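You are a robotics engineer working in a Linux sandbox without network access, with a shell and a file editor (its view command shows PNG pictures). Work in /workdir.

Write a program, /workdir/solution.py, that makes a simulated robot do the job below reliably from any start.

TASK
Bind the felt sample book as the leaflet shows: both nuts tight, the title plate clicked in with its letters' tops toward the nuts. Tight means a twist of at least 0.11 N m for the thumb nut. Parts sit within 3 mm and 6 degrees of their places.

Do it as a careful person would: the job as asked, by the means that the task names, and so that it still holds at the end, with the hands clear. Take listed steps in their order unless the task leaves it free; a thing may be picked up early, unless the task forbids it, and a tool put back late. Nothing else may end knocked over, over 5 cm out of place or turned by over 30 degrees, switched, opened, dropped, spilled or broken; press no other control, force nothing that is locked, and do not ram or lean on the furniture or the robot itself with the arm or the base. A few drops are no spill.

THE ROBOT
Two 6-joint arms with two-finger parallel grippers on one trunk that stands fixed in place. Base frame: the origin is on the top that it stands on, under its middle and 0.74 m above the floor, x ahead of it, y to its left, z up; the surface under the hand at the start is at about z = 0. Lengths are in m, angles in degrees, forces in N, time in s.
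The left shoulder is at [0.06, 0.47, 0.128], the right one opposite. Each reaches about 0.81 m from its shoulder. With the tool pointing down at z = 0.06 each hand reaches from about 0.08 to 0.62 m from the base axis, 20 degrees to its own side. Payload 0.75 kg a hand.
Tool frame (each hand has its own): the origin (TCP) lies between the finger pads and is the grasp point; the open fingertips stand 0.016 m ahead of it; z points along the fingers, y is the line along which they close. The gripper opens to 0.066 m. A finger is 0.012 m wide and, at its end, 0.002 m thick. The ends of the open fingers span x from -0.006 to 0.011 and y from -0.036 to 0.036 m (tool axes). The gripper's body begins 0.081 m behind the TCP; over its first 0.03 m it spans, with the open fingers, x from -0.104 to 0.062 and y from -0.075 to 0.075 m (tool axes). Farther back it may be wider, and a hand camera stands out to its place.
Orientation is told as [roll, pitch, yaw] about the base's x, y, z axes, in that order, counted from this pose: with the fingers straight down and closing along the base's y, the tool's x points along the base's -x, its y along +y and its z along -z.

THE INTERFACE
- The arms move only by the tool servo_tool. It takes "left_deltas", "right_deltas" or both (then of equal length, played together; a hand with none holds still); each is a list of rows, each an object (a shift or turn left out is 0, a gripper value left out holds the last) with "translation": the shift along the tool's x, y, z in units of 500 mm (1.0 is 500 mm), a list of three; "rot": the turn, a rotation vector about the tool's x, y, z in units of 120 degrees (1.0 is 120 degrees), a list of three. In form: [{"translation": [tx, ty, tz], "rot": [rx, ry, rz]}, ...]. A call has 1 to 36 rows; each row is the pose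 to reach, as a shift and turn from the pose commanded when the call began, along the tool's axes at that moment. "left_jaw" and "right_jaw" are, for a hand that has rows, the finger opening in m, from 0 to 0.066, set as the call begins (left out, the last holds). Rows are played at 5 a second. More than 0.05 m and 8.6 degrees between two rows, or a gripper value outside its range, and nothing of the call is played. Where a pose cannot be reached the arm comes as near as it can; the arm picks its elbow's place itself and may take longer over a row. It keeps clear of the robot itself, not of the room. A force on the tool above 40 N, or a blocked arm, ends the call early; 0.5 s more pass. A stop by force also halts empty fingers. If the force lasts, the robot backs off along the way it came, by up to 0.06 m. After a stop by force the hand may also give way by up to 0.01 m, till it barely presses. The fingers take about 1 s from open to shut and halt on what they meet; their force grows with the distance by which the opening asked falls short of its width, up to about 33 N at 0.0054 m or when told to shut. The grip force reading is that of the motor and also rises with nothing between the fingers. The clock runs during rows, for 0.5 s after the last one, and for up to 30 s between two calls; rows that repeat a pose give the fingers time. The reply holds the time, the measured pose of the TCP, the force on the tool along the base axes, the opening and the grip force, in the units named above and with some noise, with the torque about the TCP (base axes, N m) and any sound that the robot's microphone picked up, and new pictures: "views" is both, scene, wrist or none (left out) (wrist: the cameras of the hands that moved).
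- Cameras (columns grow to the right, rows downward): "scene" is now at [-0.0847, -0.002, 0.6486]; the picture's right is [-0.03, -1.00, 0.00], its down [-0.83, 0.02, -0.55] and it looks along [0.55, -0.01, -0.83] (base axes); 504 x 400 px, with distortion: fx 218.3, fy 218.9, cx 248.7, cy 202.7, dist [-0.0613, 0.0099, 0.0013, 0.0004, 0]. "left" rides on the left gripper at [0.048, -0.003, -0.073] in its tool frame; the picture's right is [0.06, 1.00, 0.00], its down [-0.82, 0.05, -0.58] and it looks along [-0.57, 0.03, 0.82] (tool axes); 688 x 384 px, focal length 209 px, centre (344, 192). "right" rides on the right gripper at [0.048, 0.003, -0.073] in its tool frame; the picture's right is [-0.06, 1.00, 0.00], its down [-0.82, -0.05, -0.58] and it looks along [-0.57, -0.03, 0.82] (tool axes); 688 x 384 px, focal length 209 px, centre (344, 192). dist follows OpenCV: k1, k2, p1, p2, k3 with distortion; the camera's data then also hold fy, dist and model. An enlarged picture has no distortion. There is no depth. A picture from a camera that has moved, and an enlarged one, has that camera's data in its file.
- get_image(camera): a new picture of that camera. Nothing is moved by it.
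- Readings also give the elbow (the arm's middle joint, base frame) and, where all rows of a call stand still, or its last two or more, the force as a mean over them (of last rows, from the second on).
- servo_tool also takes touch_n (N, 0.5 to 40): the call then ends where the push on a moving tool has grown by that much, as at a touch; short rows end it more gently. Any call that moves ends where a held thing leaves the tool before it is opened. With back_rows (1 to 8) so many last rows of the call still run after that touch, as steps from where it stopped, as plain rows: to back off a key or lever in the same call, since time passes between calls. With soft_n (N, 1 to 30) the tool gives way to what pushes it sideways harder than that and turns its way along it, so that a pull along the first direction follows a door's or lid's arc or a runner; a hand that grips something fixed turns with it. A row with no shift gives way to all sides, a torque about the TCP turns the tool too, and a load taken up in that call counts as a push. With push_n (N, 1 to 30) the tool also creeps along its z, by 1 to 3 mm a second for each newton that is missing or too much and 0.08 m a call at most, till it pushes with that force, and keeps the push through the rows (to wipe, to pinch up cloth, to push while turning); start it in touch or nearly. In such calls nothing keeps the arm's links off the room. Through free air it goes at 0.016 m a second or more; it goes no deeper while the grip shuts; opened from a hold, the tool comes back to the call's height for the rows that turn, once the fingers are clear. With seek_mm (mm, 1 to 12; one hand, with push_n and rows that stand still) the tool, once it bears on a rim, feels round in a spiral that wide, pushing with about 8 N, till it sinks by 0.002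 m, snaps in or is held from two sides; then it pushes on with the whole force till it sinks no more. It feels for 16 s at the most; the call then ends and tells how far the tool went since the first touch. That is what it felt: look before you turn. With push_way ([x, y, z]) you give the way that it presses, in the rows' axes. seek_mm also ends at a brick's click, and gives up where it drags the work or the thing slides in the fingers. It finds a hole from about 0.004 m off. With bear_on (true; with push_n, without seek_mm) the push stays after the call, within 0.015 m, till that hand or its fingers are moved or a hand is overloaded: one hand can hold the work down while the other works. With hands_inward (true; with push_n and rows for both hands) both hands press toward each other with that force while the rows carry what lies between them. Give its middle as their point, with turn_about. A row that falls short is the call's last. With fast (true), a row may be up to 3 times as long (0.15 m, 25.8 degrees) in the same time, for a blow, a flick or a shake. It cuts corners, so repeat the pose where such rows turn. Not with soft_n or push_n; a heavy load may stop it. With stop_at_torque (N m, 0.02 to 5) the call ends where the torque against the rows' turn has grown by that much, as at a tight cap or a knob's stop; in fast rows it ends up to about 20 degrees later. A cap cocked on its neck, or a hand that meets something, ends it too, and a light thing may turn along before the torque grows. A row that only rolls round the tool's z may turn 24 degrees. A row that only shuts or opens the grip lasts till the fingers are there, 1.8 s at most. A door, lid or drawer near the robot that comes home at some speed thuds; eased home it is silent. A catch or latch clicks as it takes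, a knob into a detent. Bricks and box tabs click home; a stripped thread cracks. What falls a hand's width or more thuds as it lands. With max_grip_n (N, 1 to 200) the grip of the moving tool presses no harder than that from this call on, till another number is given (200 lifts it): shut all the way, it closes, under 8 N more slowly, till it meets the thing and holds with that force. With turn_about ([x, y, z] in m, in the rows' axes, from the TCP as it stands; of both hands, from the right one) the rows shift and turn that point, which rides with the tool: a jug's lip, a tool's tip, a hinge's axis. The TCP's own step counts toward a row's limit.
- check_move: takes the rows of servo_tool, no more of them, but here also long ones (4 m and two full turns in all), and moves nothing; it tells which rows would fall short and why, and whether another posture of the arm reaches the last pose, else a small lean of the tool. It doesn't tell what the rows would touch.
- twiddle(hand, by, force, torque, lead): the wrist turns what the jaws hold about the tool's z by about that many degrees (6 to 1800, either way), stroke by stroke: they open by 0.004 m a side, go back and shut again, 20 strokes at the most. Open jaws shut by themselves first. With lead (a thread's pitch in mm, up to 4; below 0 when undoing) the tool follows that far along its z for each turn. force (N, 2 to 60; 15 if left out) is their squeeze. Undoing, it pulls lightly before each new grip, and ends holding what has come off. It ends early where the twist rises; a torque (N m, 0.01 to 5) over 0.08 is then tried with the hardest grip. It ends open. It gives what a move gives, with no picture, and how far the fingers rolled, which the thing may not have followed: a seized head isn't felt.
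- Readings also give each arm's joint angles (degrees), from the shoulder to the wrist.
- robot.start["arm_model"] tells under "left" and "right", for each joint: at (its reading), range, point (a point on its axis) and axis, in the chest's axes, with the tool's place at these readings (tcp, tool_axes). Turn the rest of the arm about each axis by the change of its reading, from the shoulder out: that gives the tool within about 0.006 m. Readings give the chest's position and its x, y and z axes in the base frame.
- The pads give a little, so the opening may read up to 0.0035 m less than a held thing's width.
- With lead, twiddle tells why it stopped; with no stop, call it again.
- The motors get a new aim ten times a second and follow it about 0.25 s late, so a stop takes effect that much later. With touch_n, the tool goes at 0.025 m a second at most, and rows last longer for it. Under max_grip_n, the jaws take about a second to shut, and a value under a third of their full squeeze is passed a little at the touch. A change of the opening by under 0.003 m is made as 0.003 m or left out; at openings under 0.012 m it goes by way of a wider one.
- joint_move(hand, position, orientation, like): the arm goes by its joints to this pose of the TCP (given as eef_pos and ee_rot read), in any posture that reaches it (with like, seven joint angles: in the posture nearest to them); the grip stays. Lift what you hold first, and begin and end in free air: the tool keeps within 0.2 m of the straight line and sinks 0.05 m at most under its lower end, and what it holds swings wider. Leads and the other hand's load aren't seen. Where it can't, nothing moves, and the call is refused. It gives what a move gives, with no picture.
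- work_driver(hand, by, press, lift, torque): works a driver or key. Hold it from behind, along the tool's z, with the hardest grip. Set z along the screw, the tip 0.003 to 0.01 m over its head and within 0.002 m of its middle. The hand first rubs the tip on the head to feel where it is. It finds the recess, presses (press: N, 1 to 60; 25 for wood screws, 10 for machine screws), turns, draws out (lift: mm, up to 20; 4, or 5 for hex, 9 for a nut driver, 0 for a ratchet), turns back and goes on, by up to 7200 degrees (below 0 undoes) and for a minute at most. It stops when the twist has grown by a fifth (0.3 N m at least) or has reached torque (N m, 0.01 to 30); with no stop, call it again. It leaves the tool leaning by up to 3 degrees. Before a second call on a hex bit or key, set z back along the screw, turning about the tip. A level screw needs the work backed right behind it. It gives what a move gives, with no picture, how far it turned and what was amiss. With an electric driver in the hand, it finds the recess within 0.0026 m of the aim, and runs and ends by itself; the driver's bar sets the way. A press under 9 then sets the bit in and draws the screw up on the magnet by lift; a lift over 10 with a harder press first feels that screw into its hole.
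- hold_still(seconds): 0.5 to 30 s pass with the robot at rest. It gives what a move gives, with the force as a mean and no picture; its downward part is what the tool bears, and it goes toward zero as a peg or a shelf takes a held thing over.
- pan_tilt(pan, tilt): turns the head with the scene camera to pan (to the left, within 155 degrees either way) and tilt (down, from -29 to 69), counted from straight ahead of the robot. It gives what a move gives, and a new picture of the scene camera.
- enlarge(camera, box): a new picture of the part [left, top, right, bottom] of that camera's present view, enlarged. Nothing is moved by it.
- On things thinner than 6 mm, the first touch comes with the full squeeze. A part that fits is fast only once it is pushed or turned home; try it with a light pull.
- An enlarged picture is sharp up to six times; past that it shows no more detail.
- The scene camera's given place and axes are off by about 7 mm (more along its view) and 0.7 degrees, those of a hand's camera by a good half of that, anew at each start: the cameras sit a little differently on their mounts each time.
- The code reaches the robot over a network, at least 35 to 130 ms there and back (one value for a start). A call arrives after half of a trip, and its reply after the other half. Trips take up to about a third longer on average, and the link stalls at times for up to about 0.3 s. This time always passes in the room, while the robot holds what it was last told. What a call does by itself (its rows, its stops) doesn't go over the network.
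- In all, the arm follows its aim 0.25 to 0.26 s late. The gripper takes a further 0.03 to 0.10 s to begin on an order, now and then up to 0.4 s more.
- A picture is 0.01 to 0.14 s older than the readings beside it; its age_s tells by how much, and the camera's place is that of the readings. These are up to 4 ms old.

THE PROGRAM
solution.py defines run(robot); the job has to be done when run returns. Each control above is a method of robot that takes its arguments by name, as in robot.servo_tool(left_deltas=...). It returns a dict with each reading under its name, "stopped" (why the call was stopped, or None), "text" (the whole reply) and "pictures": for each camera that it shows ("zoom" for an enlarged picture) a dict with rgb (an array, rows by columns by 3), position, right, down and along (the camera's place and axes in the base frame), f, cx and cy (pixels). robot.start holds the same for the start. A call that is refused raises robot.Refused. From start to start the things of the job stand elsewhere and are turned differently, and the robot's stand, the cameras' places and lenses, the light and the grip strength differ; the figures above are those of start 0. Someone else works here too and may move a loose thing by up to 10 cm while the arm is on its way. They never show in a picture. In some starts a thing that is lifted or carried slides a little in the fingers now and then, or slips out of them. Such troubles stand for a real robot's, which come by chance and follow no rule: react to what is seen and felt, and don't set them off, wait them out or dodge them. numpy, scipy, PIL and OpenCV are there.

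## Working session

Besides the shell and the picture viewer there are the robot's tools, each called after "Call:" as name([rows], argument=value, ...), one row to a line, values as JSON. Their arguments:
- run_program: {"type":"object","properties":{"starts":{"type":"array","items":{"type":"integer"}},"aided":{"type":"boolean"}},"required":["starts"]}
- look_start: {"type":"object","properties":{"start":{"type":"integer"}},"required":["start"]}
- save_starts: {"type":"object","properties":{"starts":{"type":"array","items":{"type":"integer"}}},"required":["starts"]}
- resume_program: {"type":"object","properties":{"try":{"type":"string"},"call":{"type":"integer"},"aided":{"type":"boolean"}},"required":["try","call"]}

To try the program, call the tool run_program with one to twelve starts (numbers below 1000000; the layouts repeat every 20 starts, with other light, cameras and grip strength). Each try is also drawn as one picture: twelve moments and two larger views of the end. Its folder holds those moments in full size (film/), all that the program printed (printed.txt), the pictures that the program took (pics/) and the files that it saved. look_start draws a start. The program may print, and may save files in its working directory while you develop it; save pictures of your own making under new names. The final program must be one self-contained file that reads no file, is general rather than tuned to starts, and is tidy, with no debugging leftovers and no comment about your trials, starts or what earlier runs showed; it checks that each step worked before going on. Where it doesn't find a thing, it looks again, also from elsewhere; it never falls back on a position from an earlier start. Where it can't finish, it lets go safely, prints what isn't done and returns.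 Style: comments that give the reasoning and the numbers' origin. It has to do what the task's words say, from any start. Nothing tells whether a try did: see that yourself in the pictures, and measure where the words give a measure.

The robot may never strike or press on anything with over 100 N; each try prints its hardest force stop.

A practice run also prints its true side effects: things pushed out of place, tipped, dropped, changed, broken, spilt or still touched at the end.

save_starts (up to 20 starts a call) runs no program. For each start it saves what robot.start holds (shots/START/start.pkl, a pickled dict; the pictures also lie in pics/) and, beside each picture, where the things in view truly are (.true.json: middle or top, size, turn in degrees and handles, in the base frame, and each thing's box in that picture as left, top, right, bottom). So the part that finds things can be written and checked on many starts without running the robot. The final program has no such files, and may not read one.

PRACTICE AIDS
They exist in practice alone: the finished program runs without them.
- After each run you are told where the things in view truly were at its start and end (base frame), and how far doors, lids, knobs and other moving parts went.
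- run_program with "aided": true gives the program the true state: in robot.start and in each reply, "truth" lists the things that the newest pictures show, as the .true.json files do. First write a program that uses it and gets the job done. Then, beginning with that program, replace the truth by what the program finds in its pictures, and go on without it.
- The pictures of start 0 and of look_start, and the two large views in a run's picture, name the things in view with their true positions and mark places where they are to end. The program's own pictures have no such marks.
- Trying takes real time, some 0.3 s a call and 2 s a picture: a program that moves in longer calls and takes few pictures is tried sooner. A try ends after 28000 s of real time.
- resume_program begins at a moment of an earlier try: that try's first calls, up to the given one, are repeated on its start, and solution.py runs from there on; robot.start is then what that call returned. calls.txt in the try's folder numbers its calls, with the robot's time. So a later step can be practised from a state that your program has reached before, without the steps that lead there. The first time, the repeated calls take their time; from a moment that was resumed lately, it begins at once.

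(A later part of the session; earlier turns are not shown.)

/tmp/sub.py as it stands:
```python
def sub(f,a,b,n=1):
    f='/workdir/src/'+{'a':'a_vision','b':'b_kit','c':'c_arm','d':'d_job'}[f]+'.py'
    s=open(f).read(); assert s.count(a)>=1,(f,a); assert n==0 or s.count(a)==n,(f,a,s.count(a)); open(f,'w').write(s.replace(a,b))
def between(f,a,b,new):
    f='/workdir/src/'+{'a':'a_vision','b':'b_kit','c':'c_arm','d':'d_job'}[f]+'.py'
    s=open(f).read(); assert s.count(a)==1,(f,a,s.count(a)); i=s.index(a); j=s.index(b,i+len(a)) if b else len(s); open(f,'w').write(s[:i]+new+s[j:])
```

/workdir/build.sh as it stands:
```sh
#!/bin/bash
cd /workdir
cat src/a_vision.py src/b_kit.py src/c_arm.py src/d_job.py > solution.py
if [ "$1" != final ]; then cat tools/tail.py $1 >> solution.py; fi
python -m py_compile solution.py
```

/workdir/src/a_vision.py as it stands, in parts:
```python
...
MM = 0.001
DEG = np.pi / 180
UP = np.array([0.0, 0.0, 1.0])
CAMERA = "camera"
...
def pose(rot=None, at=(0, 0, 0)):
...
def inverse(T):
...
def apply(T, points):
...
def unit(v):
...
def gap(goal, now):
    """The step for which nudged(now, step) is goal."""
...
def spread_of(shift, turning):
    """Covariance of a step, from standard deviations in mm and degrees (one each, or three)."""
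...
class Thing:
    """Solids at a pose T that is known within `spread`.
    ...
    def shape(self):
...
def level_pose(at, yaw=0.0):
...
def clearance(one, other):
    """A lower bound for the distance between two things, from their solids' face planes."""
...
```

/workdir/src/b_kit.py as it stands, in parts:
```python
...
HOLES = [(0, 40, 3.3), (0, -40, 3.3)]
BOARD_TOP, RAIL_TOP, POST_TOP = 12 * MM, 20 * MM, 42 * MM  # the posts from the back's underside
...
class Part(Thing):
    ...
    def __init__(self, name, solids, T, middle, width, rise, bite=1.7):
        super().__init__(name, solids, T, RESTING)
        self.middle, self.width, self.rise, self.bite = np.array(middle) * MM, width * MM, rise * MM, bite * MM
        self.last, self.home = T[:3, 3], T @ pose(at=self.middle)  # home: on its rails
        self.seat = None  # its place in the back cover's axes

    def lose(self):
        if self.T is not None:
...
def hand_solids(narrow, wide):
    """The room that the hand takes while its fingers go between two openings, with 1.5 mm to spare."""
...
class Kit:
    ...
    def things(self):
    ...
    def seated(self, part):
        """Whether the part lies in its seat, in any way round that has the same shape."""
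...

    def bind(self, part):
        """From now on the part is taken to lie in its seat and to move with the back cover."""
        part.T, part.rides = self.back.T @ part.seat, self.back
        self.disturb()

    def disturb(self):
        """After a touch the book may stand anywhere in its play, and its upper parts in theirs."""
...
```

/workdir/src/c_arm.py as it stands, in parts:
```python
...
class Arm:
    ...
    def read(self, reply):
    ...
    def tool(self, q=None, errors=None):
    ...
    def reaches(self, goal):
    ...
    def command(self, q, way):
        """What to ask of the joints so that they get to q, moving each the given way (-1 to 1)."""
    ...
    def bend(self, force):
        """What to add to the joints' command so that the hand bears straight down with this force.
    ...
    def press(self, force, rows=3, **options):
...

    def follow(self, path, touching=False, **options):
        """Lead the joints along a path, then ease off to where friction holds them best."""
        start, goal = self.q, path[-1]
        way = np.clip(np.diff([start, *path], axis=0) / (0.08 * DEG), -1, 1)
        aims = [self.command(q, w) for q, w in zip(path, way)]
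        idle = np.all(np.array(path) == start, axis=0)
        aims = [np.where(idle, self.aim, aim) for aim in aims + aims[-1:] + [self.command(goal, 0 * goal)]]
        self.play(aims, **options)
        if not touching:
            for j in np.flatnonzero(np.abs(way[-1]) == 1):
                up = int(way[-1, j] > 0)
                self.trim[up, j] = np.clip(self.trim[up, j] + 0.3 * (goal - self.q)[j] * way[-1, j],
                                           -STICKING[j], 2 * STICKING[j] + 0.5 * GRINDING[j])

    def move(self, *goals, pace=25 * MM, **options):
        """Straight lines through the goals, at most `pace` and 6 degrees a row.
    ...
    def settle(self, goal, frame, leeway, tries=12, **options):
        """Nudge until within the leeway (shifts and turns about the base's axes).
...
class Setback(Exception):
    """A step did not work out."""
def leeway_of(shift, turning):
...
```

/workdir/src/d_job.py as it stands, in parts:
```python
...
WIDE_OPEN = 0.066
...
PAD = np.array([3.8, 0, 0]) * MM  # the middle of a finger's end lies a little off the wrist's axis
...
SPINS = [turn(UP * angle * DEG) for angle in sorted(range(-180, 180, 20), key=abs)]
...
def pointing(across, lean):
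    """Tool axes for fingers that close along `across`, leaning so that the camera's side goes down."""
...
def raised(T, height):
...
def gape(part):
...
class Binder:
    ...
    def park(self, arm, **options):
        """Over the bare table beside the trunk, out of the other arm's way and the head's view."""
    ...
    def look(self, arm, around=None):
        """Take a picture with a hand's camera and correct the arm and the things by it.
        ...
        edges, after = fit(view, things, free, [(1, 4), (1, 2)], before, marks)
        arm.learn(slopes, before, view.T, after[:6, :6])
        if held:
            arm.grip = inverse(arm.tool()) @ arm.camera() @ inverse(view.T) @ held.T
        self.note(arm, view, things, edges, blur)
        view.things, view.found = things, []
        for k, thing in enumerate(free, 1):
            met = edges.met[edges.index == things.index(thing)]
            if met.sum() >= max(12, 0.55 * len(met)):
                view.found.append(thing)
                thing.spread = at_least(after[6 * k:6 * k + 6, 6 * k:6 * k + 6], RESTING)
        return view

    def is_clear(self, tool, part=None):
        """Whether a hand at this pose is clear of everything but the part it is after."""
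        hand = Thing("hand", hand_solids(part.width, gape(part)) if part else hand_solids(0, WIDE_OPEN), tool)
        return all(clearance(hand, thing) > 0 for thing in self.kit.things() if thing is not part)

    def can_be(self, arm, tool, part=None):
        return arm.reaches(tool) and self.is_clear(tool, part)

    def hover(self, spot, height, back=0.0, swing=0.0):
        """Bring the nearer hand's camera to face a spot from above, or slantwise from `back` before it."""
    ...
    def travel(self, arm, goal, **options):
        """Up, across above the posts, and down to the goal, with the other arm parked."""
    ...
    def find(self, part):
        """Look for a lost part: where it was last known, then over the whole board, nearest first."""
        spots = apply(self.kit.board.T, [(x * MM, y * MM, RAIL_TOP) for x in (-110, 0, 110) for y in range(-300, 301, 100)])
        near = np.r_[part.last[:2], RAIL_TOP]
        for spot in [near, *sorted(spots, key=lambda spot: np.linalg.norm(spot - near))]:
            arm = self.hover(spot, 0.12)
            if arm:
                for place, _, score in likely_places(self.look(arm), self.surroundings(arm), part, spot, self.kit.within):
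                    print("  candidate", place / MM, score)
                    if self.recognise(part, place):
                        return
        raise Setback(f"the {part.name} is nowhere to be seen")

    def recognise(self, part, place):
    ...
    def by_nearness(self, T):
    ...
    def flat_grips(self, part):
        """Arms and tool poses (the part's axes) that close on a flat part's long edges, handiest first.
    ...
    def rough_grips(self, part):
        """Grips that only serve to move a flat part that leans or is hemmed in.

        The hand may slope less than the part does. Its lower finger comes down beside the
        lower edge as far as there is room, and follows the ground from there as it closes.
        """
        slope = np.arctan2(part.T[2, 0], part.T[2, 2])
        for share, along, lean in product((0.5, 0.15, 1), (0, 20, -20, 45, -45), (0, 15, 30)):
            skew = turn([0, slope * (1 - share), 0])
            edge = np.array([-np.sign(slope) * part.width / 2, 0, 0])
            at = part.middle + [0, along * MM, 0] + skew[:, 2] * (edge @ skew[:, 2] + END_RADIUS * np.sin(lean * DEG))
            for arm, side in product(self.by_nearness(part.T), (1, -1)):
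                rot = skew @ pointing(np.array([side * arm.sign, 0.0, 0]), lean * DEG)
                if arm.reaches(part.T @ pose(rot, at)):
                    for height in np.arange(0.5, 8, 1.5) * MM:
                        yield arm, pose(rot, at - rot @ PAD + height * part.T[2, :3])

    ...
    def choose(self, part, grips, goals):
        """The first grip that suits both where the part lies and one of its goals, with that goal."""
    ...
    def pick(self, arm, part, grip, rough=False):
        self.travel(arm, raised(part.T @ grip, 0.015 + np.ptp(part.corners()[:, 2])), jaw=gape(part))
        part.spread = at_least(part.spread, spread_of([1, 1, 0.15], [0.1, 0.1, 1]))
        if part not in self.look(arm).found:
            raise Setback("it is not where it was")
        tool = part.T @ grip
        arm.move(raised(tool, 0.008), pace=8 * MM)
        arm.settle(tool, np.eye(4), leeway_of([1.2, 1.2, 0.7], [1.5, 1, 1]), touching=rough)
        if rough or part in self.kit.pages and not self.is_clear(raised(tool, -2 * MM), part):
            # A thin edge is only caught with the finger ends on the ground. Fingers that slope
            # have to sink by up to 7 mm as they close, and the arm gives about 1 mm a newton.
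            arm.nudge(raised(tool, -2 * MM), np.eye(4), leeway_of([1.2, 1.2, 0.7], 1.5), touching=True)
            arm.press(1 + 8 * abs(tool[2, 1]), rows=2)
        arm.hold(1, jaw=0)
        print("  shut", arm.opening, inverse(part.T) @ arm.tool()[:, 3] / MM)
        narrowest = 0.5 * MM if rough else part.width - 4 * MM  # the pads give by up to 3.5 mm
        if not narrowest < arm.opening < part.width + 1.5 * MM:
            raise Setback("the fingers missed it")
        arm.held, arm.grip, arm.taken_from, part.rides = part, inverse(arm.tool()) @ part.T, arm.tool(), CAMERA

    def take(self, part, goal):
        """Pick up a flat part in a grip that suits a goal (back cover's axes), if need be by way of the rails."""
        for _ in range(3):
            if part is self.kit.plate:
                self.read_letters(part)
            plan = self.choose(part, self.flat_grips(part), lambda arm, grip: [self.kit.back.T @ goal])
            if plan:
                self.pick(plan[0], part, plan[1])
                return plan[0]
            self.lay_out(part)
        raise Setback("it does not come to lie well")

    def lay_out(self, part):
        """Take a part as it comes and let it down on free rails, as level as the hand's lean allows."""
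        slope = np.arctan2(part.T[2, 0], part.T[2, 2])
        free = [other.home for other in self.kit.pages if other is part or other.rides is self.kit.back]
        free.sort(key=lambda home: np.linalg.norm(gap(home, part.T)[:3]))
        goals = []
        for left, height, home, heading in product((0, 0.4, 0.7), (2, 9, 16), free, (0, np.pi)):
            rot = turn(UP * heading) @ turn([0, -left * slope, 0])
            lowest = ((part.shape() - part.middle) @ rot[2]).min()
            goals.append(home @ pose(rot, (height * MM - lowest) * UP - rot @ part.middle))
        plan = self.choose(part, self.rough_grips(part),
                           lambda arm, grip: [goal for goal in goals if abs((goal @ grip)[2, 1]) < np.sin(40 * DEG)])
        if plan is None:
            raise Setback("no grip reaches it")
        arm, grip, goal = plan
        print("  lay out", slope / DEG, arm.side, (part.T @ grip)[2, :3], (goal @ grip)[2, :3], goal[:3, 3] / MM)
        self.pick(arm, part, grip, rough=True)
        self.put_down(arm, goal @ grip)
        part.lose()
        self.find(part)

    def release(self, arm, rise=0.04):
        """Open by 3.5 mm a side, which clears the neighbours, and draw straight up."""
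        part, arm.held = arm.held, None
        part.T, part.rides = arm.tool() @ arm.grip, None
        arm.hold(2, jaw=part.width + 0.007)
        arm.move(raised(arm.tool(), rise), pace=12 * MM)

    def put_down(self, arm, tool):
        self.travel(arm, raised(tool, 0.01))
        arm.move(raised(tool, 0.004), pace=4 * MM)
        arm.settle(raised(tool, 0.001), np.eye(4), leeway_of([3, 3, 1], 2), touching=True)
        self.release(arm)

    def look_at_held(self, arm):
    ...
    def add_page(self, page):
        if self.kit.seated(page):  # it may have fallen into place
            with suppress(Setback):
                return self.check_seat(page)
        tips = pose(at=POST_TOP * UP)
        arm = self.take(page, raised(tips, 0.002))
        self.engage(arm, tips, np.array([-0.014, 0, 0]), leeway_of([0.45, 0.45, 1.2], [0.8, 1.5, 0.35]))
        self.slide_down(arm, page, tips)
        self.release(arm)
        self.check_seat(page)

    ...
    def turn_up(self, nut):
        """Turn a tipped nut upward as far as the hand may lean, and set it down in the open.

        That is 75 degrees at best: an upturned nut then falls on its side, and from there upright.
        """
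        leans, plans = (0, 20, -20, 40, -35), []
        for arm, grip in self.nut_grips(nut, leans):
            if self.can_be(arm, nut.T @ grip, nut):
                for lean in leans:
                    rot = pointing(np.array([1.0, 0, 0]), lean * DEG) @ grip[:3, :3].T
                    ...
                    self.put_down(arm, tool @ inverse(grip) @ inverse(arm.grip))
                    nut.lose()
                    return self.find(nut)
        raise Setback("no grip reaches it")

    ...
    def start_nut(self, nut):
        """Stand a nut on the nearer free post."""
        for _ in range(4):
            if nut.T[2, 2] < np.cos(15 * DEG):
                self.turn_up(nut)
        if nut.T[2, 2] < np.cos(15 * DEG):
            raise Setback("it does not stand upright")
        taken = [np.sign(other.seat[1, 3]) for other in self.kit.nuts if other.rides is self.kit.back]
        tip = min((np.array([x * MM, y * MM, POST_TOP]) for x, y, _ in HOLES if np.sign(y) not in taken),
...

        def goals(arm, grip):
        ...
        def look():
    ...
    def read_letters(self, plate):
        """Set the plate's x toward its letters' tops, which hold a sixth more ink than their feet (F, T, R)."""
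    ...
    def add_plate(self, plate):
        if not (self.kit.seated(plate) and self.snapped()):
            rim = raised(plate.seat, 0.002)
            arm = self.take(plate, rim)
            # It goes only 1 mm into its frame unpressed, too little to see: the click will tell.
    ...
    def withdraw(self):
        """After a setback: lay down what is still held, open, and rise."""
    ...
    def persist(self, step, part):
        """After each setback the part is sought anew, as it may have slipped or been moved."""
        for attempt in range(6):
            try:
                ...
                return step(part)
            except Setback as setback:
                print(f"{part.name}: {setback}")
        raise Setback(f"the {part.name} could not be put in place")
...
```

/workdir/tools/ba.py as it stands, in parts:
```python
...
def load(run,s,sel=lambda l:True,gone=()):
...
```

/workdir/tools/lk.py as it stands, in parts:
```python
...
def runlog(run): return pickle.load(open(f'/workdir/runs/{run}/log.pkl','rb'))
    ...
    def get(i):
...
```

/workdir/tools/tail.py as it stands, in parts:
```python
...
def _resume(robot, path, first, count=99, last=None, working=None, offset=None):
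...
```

```bash
cd /workdir && python tools/summ2.py 038_start33 038_start36 | cut -c1-330; R=runs/038_start50; S=runs/038_start36; python tools/mont.py pics/m.png 2 0.75 1 $R/look007.jpg $R/look008.jpg $R/look010.jpg $R/look011.jpg $S/look016.jpg $S/look020.jpg; grep "shut\|lay out" $S/printed.txt
```

```text
## 038_start33
   green leaf DROP29[298,48,74] seen1x206@0deg[298,47,17] b1l2
   spacer 1 DROP73[269,340,76] seen2x158@0deg[268,340,20] b1l1
   blue leaf DROP115[315,5,59] seen1x164@1deg[315,5,23] b1l0
   spacer 2 DROP133[317,100,72] seen2x144@7deg[316,104,20] !it is not in the fingers as it should be! seen2x134@7deg[312,105,20] b1l1
   red leaf DROP206[300,3,61] seen1x192@0deg[300,5,27] !it is not in the fingers as it should be! seen1x181@0deg[304,7,27] b2l1
   spacer 3 DROP292[360,138,71] seen2x181@12deg[361,138,24] LAY seen1x86@0deg[446,180,20] b1l2
   yellow leaf DROP353[288,-170,78] seen1x201@0deg[287,-172,20] b1l1
   spacer 4 DROP395[302,5,63] seen2x151@2deg[301,4,37] !it is not in the fingers as it should be! seen2x157@0deg[297,4,37] !it is not in the fingers as it should be! seen2x155@0deg[295,5,37] b3l3
   pink leaf !it is not where it was! seen1x211@0deg[369,179,20] DROP522[317,6,51] seen1x155@1deg[316,4,38] b1l0
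   spacer 5 DROP539[347,-259,76] seen2x233@4deg[346,-260,22] !it is not in the fingers as it should be! seen2x228@3deg[346,-261,22] b3l1
   front cover DROP637[301,3,68] seen1x169@0deg[300,3,41] LAY seen1x171@0deg[287,176,20] b1l1
   thumb nut seen1x92@0deg[354,-17,13] DROP706[321,-26,62] seen1x102@0deg[471,72,13] b2l0 s10d0
   thumb nut seen2x63@0deg[319,-24,45] DROP893[316,-35,58] STOP895 !stopped in row 3 (right hand): the held thing left the tool;! seen2x101@1deg[316,-36,50] b1l0 s10d2
   title plate DROP1082[289,9,52] seen2x94@0deg[289,9,47] !The book is bound.! !real 1621 cpu 220! b2l0
## 038_start36
   green leaf DROP28[318,-19,62] seen1x206@0deg[320,-20,17] b2l1
   spacer 1 DROP70[335,-22,57] seen2x153@16deg[353,-21,15] LAY !the fingers missed it! seen2x148@0deg[355,-20,13] !no grip reaches it! seen2x156@0deg[355,-20,13] !no grip reaches it! seen1x92@0deg[355,-22,13] !no grip reaches it! seen2x143@2deg[354,-22,14] LAY !the fingers missed it! !Stopped: the spacer 1 could not be put in pl
  shut 0.0508 [ -17.91   -3.83    0.81 1000.  ]
  shut 0.0512 [ -16.37    2.53   -0.73 1000.  ]
  shut 0.0149 [  -0.51   -3.73    0.68 1000.  ]
  lay out 16.48069797593419 left [-0.26 -0.14 -0.95] [-0.26  0.14 -0.96] [284. 155.  22.]
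  shut 0.0 [   4.34    3.73    2.24 1000.  ]
  lay out -1.935988683985722 left [-0.03 -0.02 -1.  ] [ 0.    0.02 -1.  ] [284. 155.  22.]
  shut 0.0 [  -7.96   -4.78   -0.17 1000.  ]
```

View /workdir/pics/m.png

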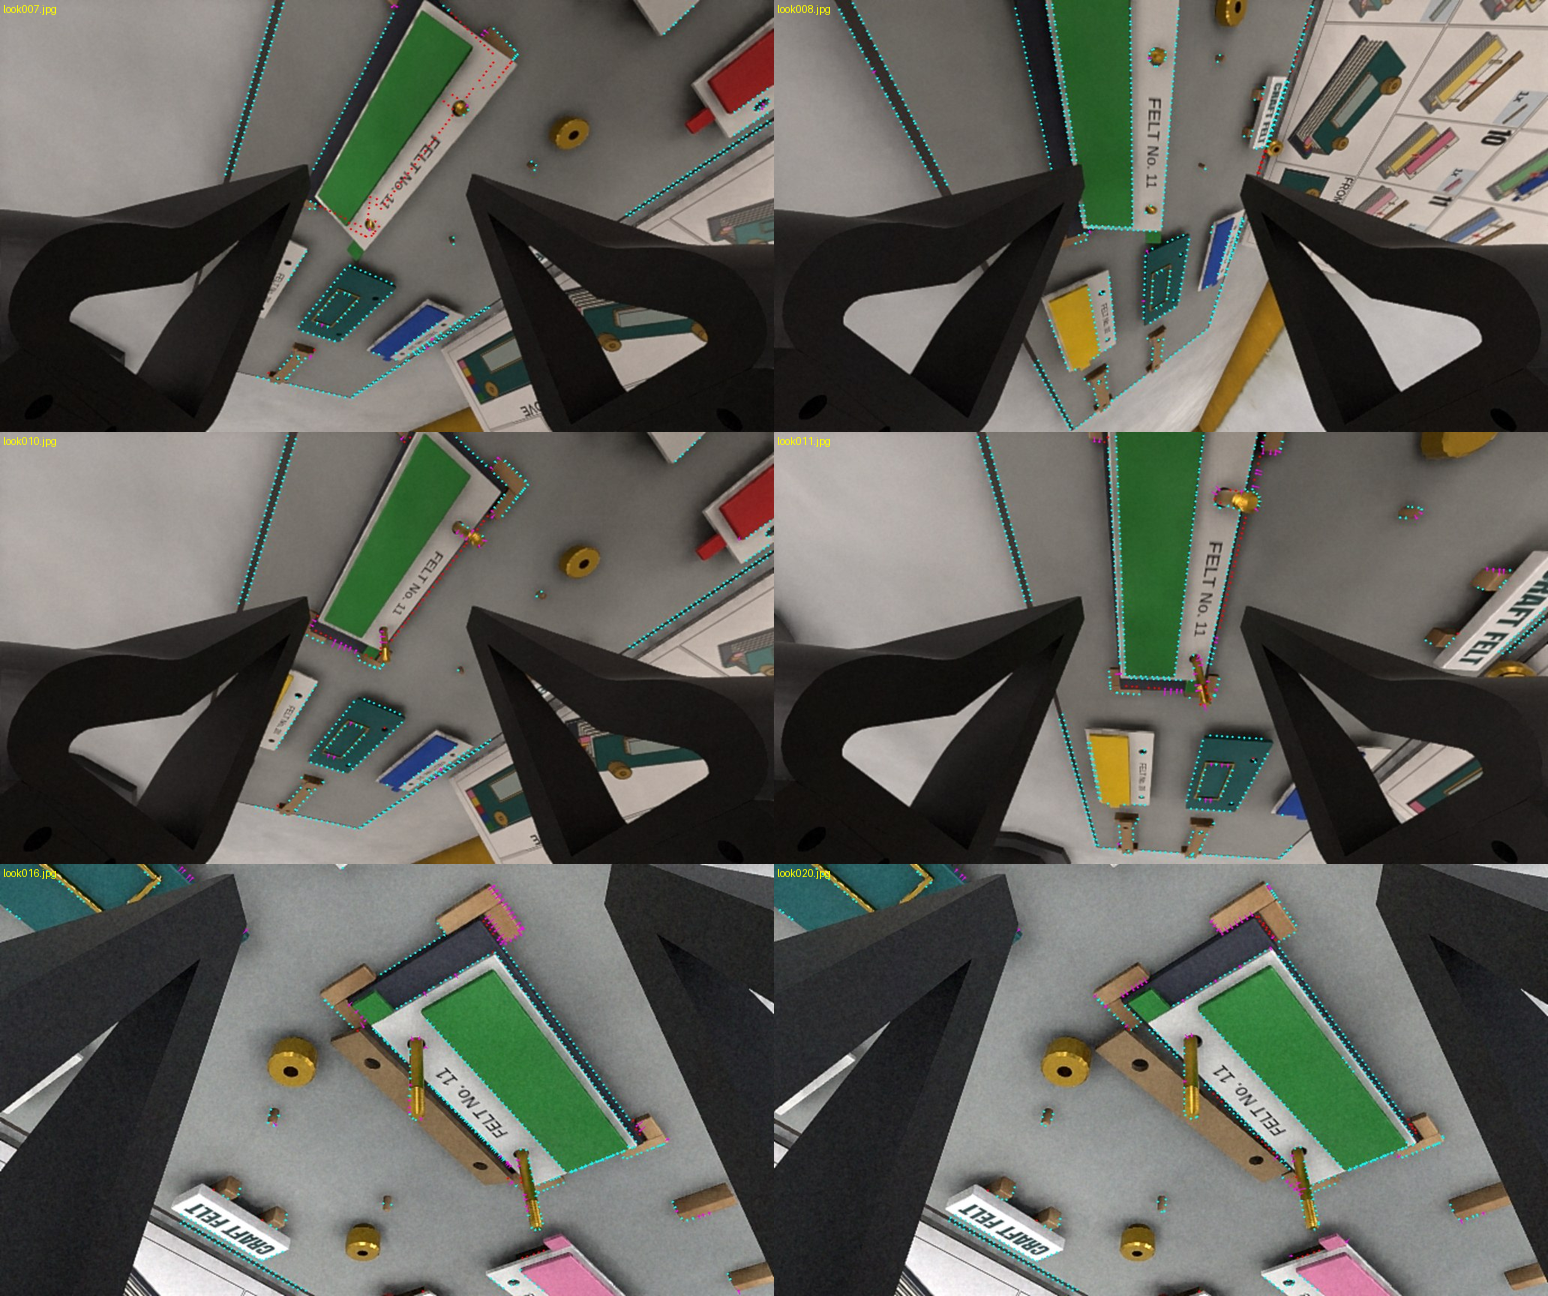

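```bash
cd /workdir && cat > /tmp/q.py <<'E'
exec(open('/workdir/tools/lk.py').read())
np.set_printoptions(suppress=True,precision=2,linewidth=200)
L=runlog('038_start50'); l=L['looks'][8]
print('tool z/y', l['tool'][:3,2], l['tool'][:3,1], l['tool'][:3,3]/MM); T=l['things']['green leaf']; print('leaf',T[:3,3]/MM,T[:3,0],'back',l['things']['back cover'][:3,3]/MM)
for i in range(38,50):
    n,k,r=L['log'][i]; print(i+1,n,len(k.get('left_deltas',[])),k.get('left_jaw'),r.get('left_eef_pos'),r.get('left_force'),r.get('left_opening'),r.get('left_gripper_force'),r.get('heard'))
E
python /tmp/q.py; R=runs/038_start50; ls $R/film; python tools/mont.py pics/m.png 2 0.75 1 $R/look006.jpg $R/look009.jpg
```

```text
tool z/y [ 0.58  0.   -0.82] [ 0.82 -0.    0.58] [302.56  30.34  82.98]
leaf [319.54  35.37  48.95] [ 0.81 -0.    0.58] back [319.49  36.17  11.97]
39 get_image 0 None None None None None None
40 servo_tool 7 None [0.2973, 0.037, 0.06] [-0.6, 1.4, -1.4] 0.0656 0.0 None
41 servo_tool 3 None [0.297, 0.0369, 0.0519] [-0.8, 0.5, 1.3] 0.0656 0.1 None
42 servo_tool 3 None [0.2981, 0.0358, 0.0531] [0.5, -1.2, -0.5] 0.0656 0.0 None
43 servo_tool 3 None [0.2976, 0.0358, 0.0519] [-0.9, 1.5, 1.9] 0.0656 0.0 None
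44 servo_tool 2 None [0.2971, 0.0357, 0.0515] [0.2, -2.1, 11.7] 0.0648 0.1 None
45 servo_tool 1 0.0 [0.3036, 0.0394, 0.0532] [0.2, 3.3, 14.2] 0.0048 33.3 None
46 servo_tool 2 None [0.3036, 0.0392, 0.0534] [0.1, 4.1, 13.0] 0.0048 33.0 None
47 servo_tool 2 0.0138 [0.3065, 0.0392, 0.055] [0.7, 0.3, -0.7] 0.0136 0.3 None
48 servo_tool 6 None [0.306, 0.0392, 0.084] [0.9, -2.1, -1.1] 0.0136 0.4 None
49 servo_tool 11 0.066 [0.3221, 0.0411, 0.1603] [0.3, -0.5, 0.7] 0.066 0.0 None
50 get_image 0 None None None None None None
00_0s.png
01_12s.png
02_31s.png
03_42s.png
04_53s.png
05_72s.png
06_85s.png
07_102s.png
08_120s.png
09_135s.png
10_161s.png
11_175s.png
```

```bash
cd /workdir && R=runs/038_start33; grep -B6 "not in the fingers" $R/printed.txt | grep -v "ways\|cand" | cut -c1-140; fs=$(grep -B3 "not in the fingers" $R/printed.txt | grep -o "look [0-9]*" | awk -v R=$R '{printf "%s/look%03d.jpg ",R,$2}'); python tools/mont.py pics/m.png 3 0.55 1 $fs
```

```text
  look 27 call 142 left blur 2.2 met 0.80 of 349 back cover:52/56
  look 28 call 144 left blur 1.1 met 0.91 of 401 back cover:14/23
  shut 0.0148 [   2.14   -6.86   -3.84 1000.  ]
  look 29 call 153 left blur 1.3 met 0.71 of 486 back cover:38/60 spacer 2:8/122
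   back moved [-0.79  0.48  0.03 -0.01  0.01 -0.1 ] grip [ 0.3  -0.22  0.07 -0.29 -0.43 -0.66]
spacer 2: it is not in the fingers as it should be
--
  look 40 call 214 right blur 1.2 met 0.63 of 592 back cover:21/57
  look 41 call 217 left blur 0.8 met 0.97 of 631 back cover:23/30
  shut 0.0508 [ -13.32   -3.02   -0.91 1000.  ]
  look 42 call 226 left blur 0.5 met 0.56 of 605 back cover:1/13 red leaf:15/225
   back moved [ 0.33 -0.01  0.    0.    0.   -0.17] grip [-0.46  0.02 -0.12 -0.13 -0.35  0.03]
red leaf: it is not in the fingers as it should be
--
  look 71 call 405 left blur 2.0 met 0.72 of 457 back cover:76/76
  look 72 call 407 left blur 1.0 met 0.90 of 433 back cover:12/12
  shut 0.0148 [   4.47   -4.11   -1.93 1000.  ]
  look 73 call 416 left blur 0.8 met 0.66 of 410 back cover:6/10 spacer 4:9/135
   back moved [-0.5   0.05 -0.01 -0.01 -0.02 -0.3 ] grip [0.46 0.25 0.07 0.28 0.47 0.26]
spacer 4: it is not in the fingers as it should be
--
   seen [-0.79  0.89 -5.96  0.26  0.39  0.16] [5.1, -9.1, 2.4]
   centred [ 0.37 -0.5  -6.63  0.1   0.34  0.02] [3.8, -7.1, 0.6]
   ledge [  0.31  -0.23 -10.72   0.41   0.5    0.08] [3.2, -6.6, 3.5]
   ledge [  0.38  -0.28 -11.11   0.62   0.61   0.08] [0.3, 0.2, 1.3]
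  look 80 call 458 left blur 0.5 met 0.80 of 413 back cover:15/22 spacer 4:66/123
   back moved [-0.11  0.1  -0.02 -0.03 -0.02  0.08] grip [-0.11 -0.01 -0.4  -0.12 -0.49 -0.12]
spacer 4: it is not in the fingers as it should be
--
   back moved [ 0.1  -0.23 -0.   -0.01 -0.02  0.17] grip [-0.61 -0.25  2.25 -0.07 -1.46 -0.05]
   beside [-15.02   2.45   3.43   1.46  -0.12  -0.09] [2.6, 5.4, -0.5]
   aligned [ 0.39  0.37  2.67 -0.09  0.02  0.03] [1.2, 0.9, 0.2]
   engaged [-0.51 -0.39 -5.12 -0.77  0.56 -0.02] [-0.9, -2.4, -1.2]
  look 105 call 580 right blur 0.8 met 0.82 of 396 back cover:7/7 spacer 5:65/122
   back moved [-0.01  0.06 -0.02 -0.02 -0.03  0.01] grip [-0.08 -0.   -0.06 -0.14  0.16  0.06]
spacer 5: it is not in the fingers as it should be
```

View /workdir/pics/m.png

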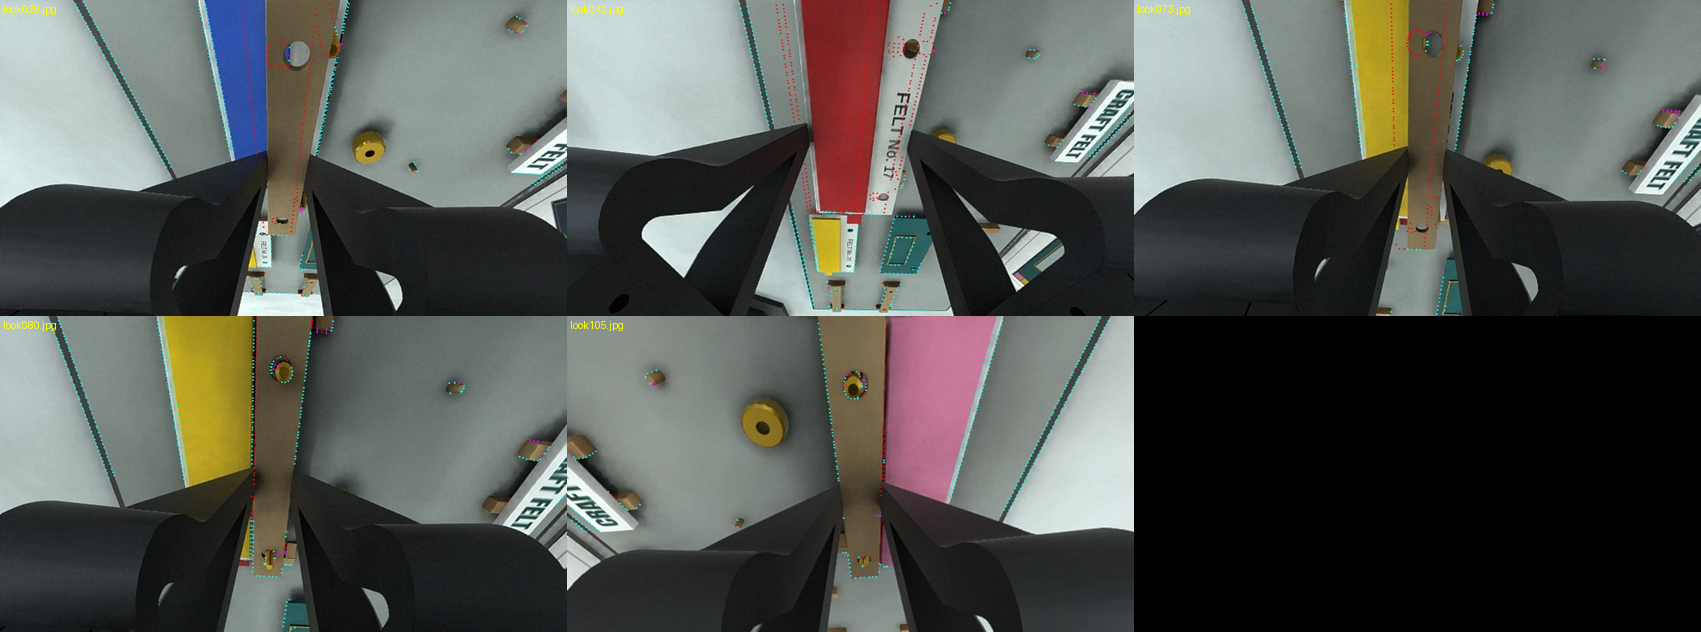

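```bash
cd /workdir && cat > /tmp/e.py <<'E'
exec(open('/tmp/sub.py').read())
sub('d','''            if met.sum() >= max(12, 0.55 * len(met)):''','''            if met.sum() >= max(12, (0.35 if thing is held else 0.55) * len(met)):  # a held page shades its edges''')
between('d','    def is_clear(self','    def can_be(','''    def is_clear(self, tool, part=None, shut=False):
        """Whether a hand at this pose is clear of everything but the part it is after."""
        openings = (0, 0) if shut else (part.width, gape(part)) if part else (0, WIDE_OPEN)
        hand = Thing("hand", hand_solids(*openings), tool)
        return all(clearance(hand, thing) > 0 for thing in self.kit.things() if thing is not part)

''')
sub('d','np.arange(0.5, 8, 1.5) * MM','np.arange(0.5, 1.6 + 7 * abs(np.sin(slope)), 1) * MM')
sub('d','''            raise Setback("the fingers missed it")
        arm.held, arm.grip, arm.taken_from, part.rides = part, inverse(arm.tool()) @ part.T, arm.tool(), CAMERA
''','''            part.misses += 1
            raise Setback("the fingers missed it")
        arm.held, arm.grip, arm.taken_from = part, inverse(arm.tool()) @ part.T, arm.tool()
        arm.grip[1, 3] -= apply(arm.grip, part.middle)[1]  # the fingers centre it
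        part.rides, part.misses = CAMERA, 0
''')
between('d','    def take(self','    def lay_out(','''    def take(self, part, goal):
        """Pick up a flat part in a grip that suits a goal (back cover's axes), or move it to a better place."""
        plan = part.misses < 2 and self.choose(part, self.flat_grips(part), lambda arm, grip: [self.kit.back.T @ goal])
        if not plan:
            moved = part.misses % 2 == 0 and self.lay_out(part) or self.drag_clear(part)
            raise Setback("it lay badly and has been moved" if moved else "no grip reaches it")
        arm, grip, _ = plan
        self.pick(arm, part, grip)
        return arm

''')
between('d','''        if plan is None:
            raise Setback("no grip reaches it")
        arm, grip, goal = plan
        print("  lay out"''','    def release(','''        if plan:
            arm, grip, goal = plan
            print("  lay out", slope / DEG, arm.side, (part.T @ grip)[2, :3], (goal @ grip)[2, :3], goal[:3, 3] / MM)
            self.pick(arm, part, grip, rough=True)
            self.put_down(arm, goal @ grip)
        return bool(plan)

    def drag_clear(self, part):
        """Draw a part to where it lies level with room for the fingers, away from the book if that can be."""
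        middle, top = apply(part.T, part.middle), part.middle + part.shape()[:, 2].max() * UP
        away = unit((middle - apply(self.kit.back.T, self.kit.back.middle)) * [1, 1, 0])
        across = unit(np.cross(part.T[:3, 1], UP))
        level = pose(np.column_stack([across, np.cross(UP, across), UP]),
                     [*middle[:2], part.corners()[:, 2].min() + 1 * MM]) @ pose(at=-part.middle)
        grip = pose(pointing(np.array([1.0, 0, 0]), 0), part.middle - PAD)
        for distance, spin in product((0.02, 0.035, 0.05), SPINS):
            moved = Thing(part.name, part.solids, pose(at=distance * spin @ away) @ level)
            if (all(clearance(moved, thing) > 0 for thing in self.kit.things() if thing is not part)
                    and self.is_clear(moved.T @ grip, part)
                    and self.stroke(part, apply(part.T, top), apply(moved.T, top) - 1 * MM * UP)):
                part.misses = 0
                return True
        return False

    def stroke(self, part, start, end):
        """Bear on a part with shut fingers, by about 3 N, and go from one point to another; if a hand can."""
        for lean, arm, spin in product((0, 15, 30), self.by_nearness(part.T), SPINS):
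            rot = pointing(spin @ unit(np.cross(UP, start - arm.points[0])), lean * DEG)
            lowest = PAD + [5 * MM * bool(lean), 0, 0]
            first, last = (pose(rot, point - rot @ lowest) for point in (start, end))
            if all(arm.reaches(tool) and self.is_clear(raised(tool, 1 * MM), part, shut=True) for tool in (first, last)):
                self.travel(arm, raised(first, 0.02), jaw=0)
                self.look(arm)
                arm.move(raised(first, 0.005), pace=8 * MM)
                arm.settle(raised(first, 0.002), np.eye(4), leeway_of([1.2, 1.2, 1], 2), touching=True)
                arm.move(raised(first, -0.003), raised(last, -0.003), pace=3 * MM, touching=True)
                print("  stroked", part.name, lean, start / MM, end / MM, gap(arm.tool(), last)[:3] / MM, arm.reply[f"{arm.side}_force"])
                arm.move(raised(arm.tool(), 0.02), pace=8 * MM, touching=True)
                return True
        return False

    def nest_book(self):
        """A mishap can leave the book riding on a corner of its nest, 3 mm high: draw it back in."""
        back, corners = self.kit.back, self.kit.back.shape()[:8:2]
        for _ in range(4):
            arm = self.hover(back.home[:3, 3], 0.09)
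            if arm is None:
                return
            self.kit.disturb()
            back.spread = spread_of([2.5, 2.5, 1], [1, 2, 2])
            self.look(arm, back.corners())
            off = apply(back.home, corners - back.middle) - apply(back.T, corners)
            print("  nest", off.ravel() / MM)
            if off[:, 2].min() > -1.5 * MM and np.abs(off).max() < 4 * MM:
                back.T = level_pose([*back.T[:2, 3], BOARD_TOP], np.arctan2(back.T[1, 0], back.T[0, 0]))
                return self.kit.disturb()
            top = [part for part in (back, *self.kit.pages[:-1:2], self.kit.cover) if part is back or part.rides is back][-1]
            worst = np.linalg.norm(off, axis=1).argmax()
            start = apply(top.T, [-0.02, 0.7 * corners[worst, 1], top.solids[1 if "leaf" in top.name else 0].corners[:, 2].max()])
            way = off[worst] * [1, 1, 0]
            self.stroke(top, start, start + way + 0.004 * unit(way))

''')
sub('d','''        if self.kit.seated(page):  # it may have fallen into place
''','''        if self.kit.hangs(page) and not page.misses:  # a grip on it would tip the book
            page.misses, spine = 1, apply(page.T, [0.003, 0, page.rise])
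            self.stroke(page, spine, spine - 0.005 * UP)
            raise Setback("it hung on the posts")
        if self.kit.seated(page):  # it may have fallen into place
''')
sub('d','''            rim = raised(plate.seat, 0.002)
''','''            self.read_letters(plate)
            rim = raised(plate.seat, 0.002)
''')
sub('b','''    def bind(self, part):''','''    def hangs(self, page):
        """Whether a page is jammed aslant with both holes on the posts."""
        holes = np.array(HOLES) * [MM, MM, 0]
        there = apply(inverse(self.back.T) @ page.T, holes)
        return page.T[2, 2] < np.cos(8 * DEG) and np.abs(np.abs(there) - np.abs(holes))[:, :2].max() < 2.5 * MM

    def bind(self, part):''')
sub('b','''        self.seat = None  # its place in the back cover's axes
''','''        self.seat = None  # its place in the back cover's axes
        self.misses = 0  # how often in a row the fingers failed to get it
''')
sub('d','''                    nut.lose()
                    return self.find(nut)
''','''                    raise Setback("it lay tipped and has been turned")
''')
between('d','''        for _ in range(4):
            if nut.T[2, 2]''','        taken = [','''        if nut.T[2, 2] < np.cos(15 * DEG):
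            self.turn_up(nut)
''')
between('d','        for attempt in range(6):','            except Setback as setback:\n                print(f"{part.name}','''        for attempt in range(12):
            try:
                if attempt:
                    self.withdraw()
                    if part.rides is not self.kit.back:
                        part.lose()
                if part.T is None:
                    self.find(part)
                if attempt and np.linalg.norm(gap(part.T, self.kit.back.T)[:3]) < 0.1:
                    self.nest_book()
                return step(part)
''')
sub('d','''                self.look(arm)
            self.park(arm)
''','''                self.look(arm)
            self.park(arm)
        for nut in self.kit.nuts:  # they are sought now, so that no finger comes down on one
            with suppress(Setback):
                self.find(nut)
''')
E
python /tmp/e.py; cat > /tmp/x.py <<'E'
def _run(robot):
    _resume(robot, '038_start36/STATE', 1, 1, last=(355,-20,13), working='left', offset=104)
E
ls runs/038_start36/state* | tail -1 | sed 's|.*/||' | xargs -I{} sed -i "s|STATE|{}|" /tmp/x.py; ./build.sh /tmp/x.py; sed -n 99,106p runs/038_start36/calls.txt | cut -c1-150; sed -n 46,51p runs/038_start50/calls.txt; ls runs/038_start50/state*
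```

```text
99 165.2 s servo_tool
100 166.3 s servo_tool
101 167.5 s servo_tool
102 169.3 s servo_tool
103 172.8 s servo_tool
104 176.4 s servo_tool
105 176.5 s get_image
106 178.9 s servo_tool
46 75.7 s servo_tool
47 77.9 s servo_tool
48 79.7 s servo_tool
49 82.5 s servo_tool
50 82.5 s get_image
51 85.2 s servo_toolls: cannot access 'runs/038_start50/state*': No such file or directory
```

Call:
resume_program(try="038_start36", call=104)

```text
start 36: the program ran to its end; ended at 350 s after 112 calls; force stops 0; side effects: none; picture: runs/039_start36/film.png
truly, at the start (base frame, m): green sample leaf middle [0.275, 0.164, 0.022], turned -90.0 degrees; spacer strip middle [0.275, 0.325, 0.022], turned -90.0 degrees; blue sample leaf middle [0.455, -0.186, 0.022], turned -90.0 degrees; spacer strip middle [0.365, 0.325, 0.022], turned -90.0 degrees; red sample leaf middle [0.455, 0.164, 0.022], turned -90.0 degrees; spacer strip middle [0.455, 0.325, 0.022], turned -90.0 degrees; yellow sample leaf middle [0.275, -0.186, 0.022], turned -90.0 degrees; spacer strip middle [0.275, -0.345, 0.022], turned -90.0 degrees; pink sample leaf middle [0.365, 0.164, 0.022], turned -90.0 degrees; spacer strip middle [0.365, -0.345, 0.022], turned -90.0 degrees; front cover middle [0.365, -0.181, 0.023], turned -90.0 degrees; thumb nut middle [0.367, -0.071, 0.019], turned -84.0 degrees; thumb nut middle [0.428, 0.046, 0.019], turned 131.0 degrees; title plate middle [0.465, -0.01, 0.023], turned -90.0 degrees; back cover middle [0.305, -0.01, 0.033], turned -90.0 degrees; sample book kit board middle [0.365, -0.01, 0.01], turned -90.0 degrees
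truly, at the end (base frame, m): green sample leaf middle [0.305, -0.011, 0.019], turned -90.0 degrees; spacer strip middle [0.324, -0.011, 0.021], turned -90.0 degrees; blue sample leaf middle [0.455, -0.186, 0.022], turned -90.0 degrees; spacer strip middle [0.365, 0.325, 0.022], turned -90.0 degrees; red sample leaf middle [0.455, 0.164, 0.022], turned -90.0 degrees; spacer strip middle [0.455, 0.325, 0.022], turned -90.0 degrees; yellow sample leaf middle [0.275, -0.186, 0.022], turned -90.0 degrees; spacer strip middle [0.275, -0.345, 0.022], turned -90.0 degrees; pink sample leaf middle [0.365, 0.164, 0.022], turned -90.0 degrees; spacer strip middle [0.365, -0.345, 0.022], turned -90.0 degrees; front cover middle [0.365, -0.181, 0.023], turned -90.0 degrees; thumb nut middle [0.358, -0.076, 0.019], turned -73.0 degrees; thumb nut middle [0.428, 0.046, 0.019], turned 131.0 degrees; title plate middle [0.465, -0.01, 0.023], turned -90.0 degrees; back cover middle [0.305, -0.01, 0.033], turned -90.0 degrees; sample book kit board middle [0.365, -0.01, 0.01], turned -90.0 degrees
.9 met 0.95 of 551 back cover:95/113
  stroked spacer 1 0 [356.52 -21.02  15.49] [376.51 -21.19  15.45] [ 0.51 -0.05 -0.12] [-3.4, -4.2, -0.6]
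spacer 1: it lay badly and has been moved
  look 7 call 150 right blur 0.9 met 1.00 of 583 back cover:62/62
  candidate [357.36 -21.72  20.  ] 2.6241891
  look 8 call 152 right blur 0.9 met 0.99 of 613 back cover:73/78
  ways [(86, 0), (83, 0), (79, 6), (78, 5), (77, 6), (77, 5), (77, 10), (71, 13)] [359.3  -20.56  12.9 ]
  look 9 call 154 right blur 1.1 met 0.91 of 762 back cover:96/151
  nest [-0.68  0.75 -0.94 -0.51  0.75 -0.76 -0.68  0.68 -1.09 -0.51  0.68 -0.91]
  lay out -0.13194090927045668 right [-0.5   0.   -0.87] [-0.5  -0.   -0.87] [284. 155.  22.]
  look 10 call 156 right blur 1.4 met 0.95 of 387 back cover:19/19
  shut 0.0149 [  -1.8   -40.72    4.51 1000.  ]
spacer 1: it lay badly and has been moved
  look 11 call 180 left blur 1.4 met 0.97 of 647 back cover:34/34
  candidate [286.67 151.25  20.  ] 3.874908
  look 12 call 182 left blur 0.9 met 0.90 of 568 back cover:39/39
  ways [(79, 0), (75, 0), (73, 9), (72, 23), (70, 6), (69, 3), (69, 5), (69, 6)] [285.91 151.62  20.01]
  look 13 call 184 left blur 3.1 met 0.87 of 283 back cover:11/11
  ways [(171, 0), (163, 0), (162, 0), (161, 1), (160, 0), (160, 0), (158, 1), (157, 1)] [285.73 151.47  20.01]
  look 14 call 186 left blur 1.1 met 0.96 of 451 back cover:15/15
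  shut 0.0149 [   0.51   -3.72    0.18 1000.  ]
  look 15 call 192 left blur 1.7 met 0.97 of 545 back cover:98/102 spacer 1:139/148
   back moved [ 0.   -0.33  0.08 -0.01  0.04 -0.25] grip [ 0.31  0.   -0.43 -0.05 -0.18 -0.37]
   beside [-13.29   0.11   7.3    0.01   0.12   0.47] [-1.4, 4.0, -2.7]
   aligned [ 0.28 -0.21  1.69  0.02  0.14 -0.1 ] [2.7, -3.2, -0.2]
   engaged [-0.29  0.25 -1.43  0.31  0.38 -0.07] [2.5, -3.0, 1.8]
   engaged [ 0.29 -0.97 -2.63  0.12  0.2   0.05] [-1.0, 1.0, 0.3]
  look 16 call 201 left blur 0.9 met 0.92 of 472 back cover:24/52 spacer 1:139/145
   back moved [-0.59 -0.24  0.01  0.    0.01 -0.12] grip [ 0.11 -0.04 -0.73  0.08  0.54  0.01]
   seen [ 1.87 -0.83 -2.    0.82  0.41  0.06] [-1.0, 1.0, 0.3]
   centred [ 0.25 -0.65 -6.72  1.01  0.5   0.12] [-1.2, 2.0, -0.7]
   ledge [  0.01  -0.18 -10.41   1.31   0.69   0.07] [-1.4, 4.1, -0.7]
   ledge [ -1.17   0.8  -14.59   1.84   1.21   0.07] [-0.5, 0.3, -1.1]
  look 17 call 215 left blur 0.6 met 0.97 of 563 back cover:107/118
  lies True 1.00 [ 0.37 -0.    0.39 -0.02  0.08 -0.21]
CHECKPOINT 215 spacer 1
real 116 cpu 23
```

```bash
cd /workdir && grep -v "look\|cand" runs/039_start36/printed.txt | head -12 | cut -c1-190; python - <<'E'
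import pickle
L=pickle.load(open('runs/039_start36/log.pkl','rb'))['log']
for i in list(range(112,128))+list(range(133,148)):
    n,k,r=L[i]; print(i+1,n,len(k.get('right_deltas',k.get('left_deltas',[]))),r.get('right_eef_pos'),r.get('right_force'),r.get('right_opening'))
E
```

```text
== spacer 1
  ways [(90, 0), (88, 0), (79, 7), (78, 4), (77, 7), (76, 8), (74, 4), (74, 11)] [354.85 -21.87  13.02]
  stroked spacer 1 0 [354.85 -21.87  15.92] [374.84 -22.49  15.9 ] [-0.16  0.2  -3.95] [2.7, 3.0, 0.4]
spacer 1: it lay badly and has been moved
  ways [(89, 0), (86, 0), (80, 6), (80, 10), (79, 4), (79, 11), (78, 7), (78, 5)] [356.37 -20.88  12.9 ]
  nest [-0.67  0.73 -0.98 -0.36  0.73 -0.47 -0.67  0.6  -1.32 -0.36  0.6  -0.82]
  stroked spacer 1 0 [356.52 -21.02  15.49] [376.51 -21.19  15.45] [ 0.51 -0.05 -0.12] [-3.4, -4.2, -0.6]
spacer 1: it lay badly and has been moved
  ways [(86, 0), (83, 0), (79, 6), (78, 5), (77, 6), (77, 5), (77, 10), (71, 13)] [359.3  -20.56  12.9 ]
  nest [-0.68  0.75 -0.94 -0.51  0.75 -0.76 -0.68  0.68 -1.09 -0.51  0.68 -0.91]
  lay out -0.13194090927045668 right [-0.5   0.   -0.87] [-0.5  -0.   -0.87] [284. 155.  22.]
  shut 0.0149 [  -1.8   -40.72    4.51 1000.  ]
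113 get_image 0 None None None
114 servo_tool 4 [0.3489, -0.0143, 0.0386] [1.2, 2.5, -1.1] 0.0
115 servo_tool 3 [0.3489, -0.014, 0.0371] [-3.3, -3.5, -1.2] 0.0
116 servo_tool 3 [0.3489, -0.0139, 0.0372] [-0.4, -0.6, -1.4] 0.0
117 servo_tool 3 [0.349, -0.0138, 0.0372] [0.0, 1.0, 0.3] 0.0
118 servo_tool 3 [0.3482, -0.0148, 0.0361] [-2.8, -4.8, -1.1] 0.0
119 servo_tool 11 [0.3679, -0.0141, 0.03] [2.7, 3.0, 0.4] 0.0
120 servo_tool 5 [0.368, -0.0144, 0.0488] [2.1, 3.5, -0.5] 0.0
121 servo_tool 2 [0.368, -0.0144, 0.0489] [2.5, 3.9, -0.7] 0.0
122 servo_tool 2 [0.3678, -0.0142, 0.049] [0.8, 0.2, -1.1] 0.0099
123 servo_tool 6 [0.3679, -0.0141, 0.0781] [2.3, 2.1, -1.5] 0.0099
124 servo_tool 11 [0.3349, -0.0372, 0.1555] [2.4, 4.1, 1.2] 0.066
125 get_image 0 None None None
126 servo_tool 5 [0.3492, -0.0186, 0.0991] [3.5, 5.0, 1.3] 0.066
127 enlarge 0 None None None
128 servo_tool 4 [0.3065, -0.0161, 0.117] [4.3, 9.2, 1.6] 0.066
134 servo_tool 3 [0.354, -0.0151, 0.0369] [1.6, 1.9, 1.1] 0.0
135 servo_tool 3 [0.3539, -0.0151, 0.0366] [0.9, 1.7, -0.1] 0.0
136 servo_tool 3 [0.3537, -0.0154, 0.0367] [-3.4, -6.1, -0.6] 0.0
137 servo_tool 3 [0.3537, -0.0153, 0.0368] [-3.2, -4.4, -1.1] 0.0
138 servo_tool 3 [0.3536, -0.0155, 0.0365] [-3.0, -3.6, 0.0] 0.0
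139 servo_tool 3 [0.3537, -0.0154, 0.0365] [-2.5, -4.9, -1.5] 0.0
140 servo_tool 3 [0.3537, -0.0157, 0.0363] [-3.3, -3.8, -0.6] 0.0
141 servo_tool 3 [0.3541, -0.0149, 0.0361] [1.2, 0.6, -0.5] 0.0
142 servo_tool 3 [0.3532, -0.0163, 0.0335] [-0.9, 0.0, -0.8] 0.0
143 servo_tool 3 [0.3534, -0.0159, 0.0349] [0.9, 0.3, -0.8] 0.0
144 servo_tool 11 [0.3739, -0.0156, 0.033] [-3.4, -4.2, -0.6] 0.0
145 servo_tool 5 [0.3744, -0.0158, 0.0518] [4.8, 7.6, 0.2] 0.0
146 servo_tool 2 [0.3744, -0.0158, 0.0519] [4.9, 7.2, 0.0] 0.0
147 servo_tool 2 [0.3737, -0.0164, 0.0529] [-3.2, -6.1, -0.7] 0.0099
148 servo_tool 6 [0.3741, -0.0164, 0.0806] [0.2, 1.7, -0.6] 0.0099
```

```bash
cd /workdir && cat > /tmp/e.py <<'E'
exec(open('/tmp/sub.py').read())
sub('c','def follow(self, path, touching=False, **options):','def follow(self, path, touching=False, bear=0, **options):')
sub('c','''        aims = [self.command(q, w) for q, w in zip(path, way)]
''','''        aims = [self.command(q, w) + self.bend(bear) for q, w in zip(path, way)]
''')
sub('d','''                arm.move(raised(first, -0.003), raised(last, -0.003), pace=3 * MM, touching=True)
''','''                arm.press(3, rows=2)
                arm.move(raised(last, -0.001), pace=3 * MM, touching=True, bear=5)
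''')
sub('d','by about 3 N','by about 6 N')
sub('d','''raised(first, 0.002), np.eye(4), leeway_of([1.2, 1.2, 1], 2), touching=True)''','''raised(first, 0.001), np.eye(4), leeway_of([1.5, 1.5, 1.2], 3), tries=6, touching=True)''')
E
python /tmp/e.py; cat >> /tmp/x.py <<'E'
Binder.lay_out = lambda self, part: False
E
./build.sh /tmp/x.py
```

```text
(no output)
```

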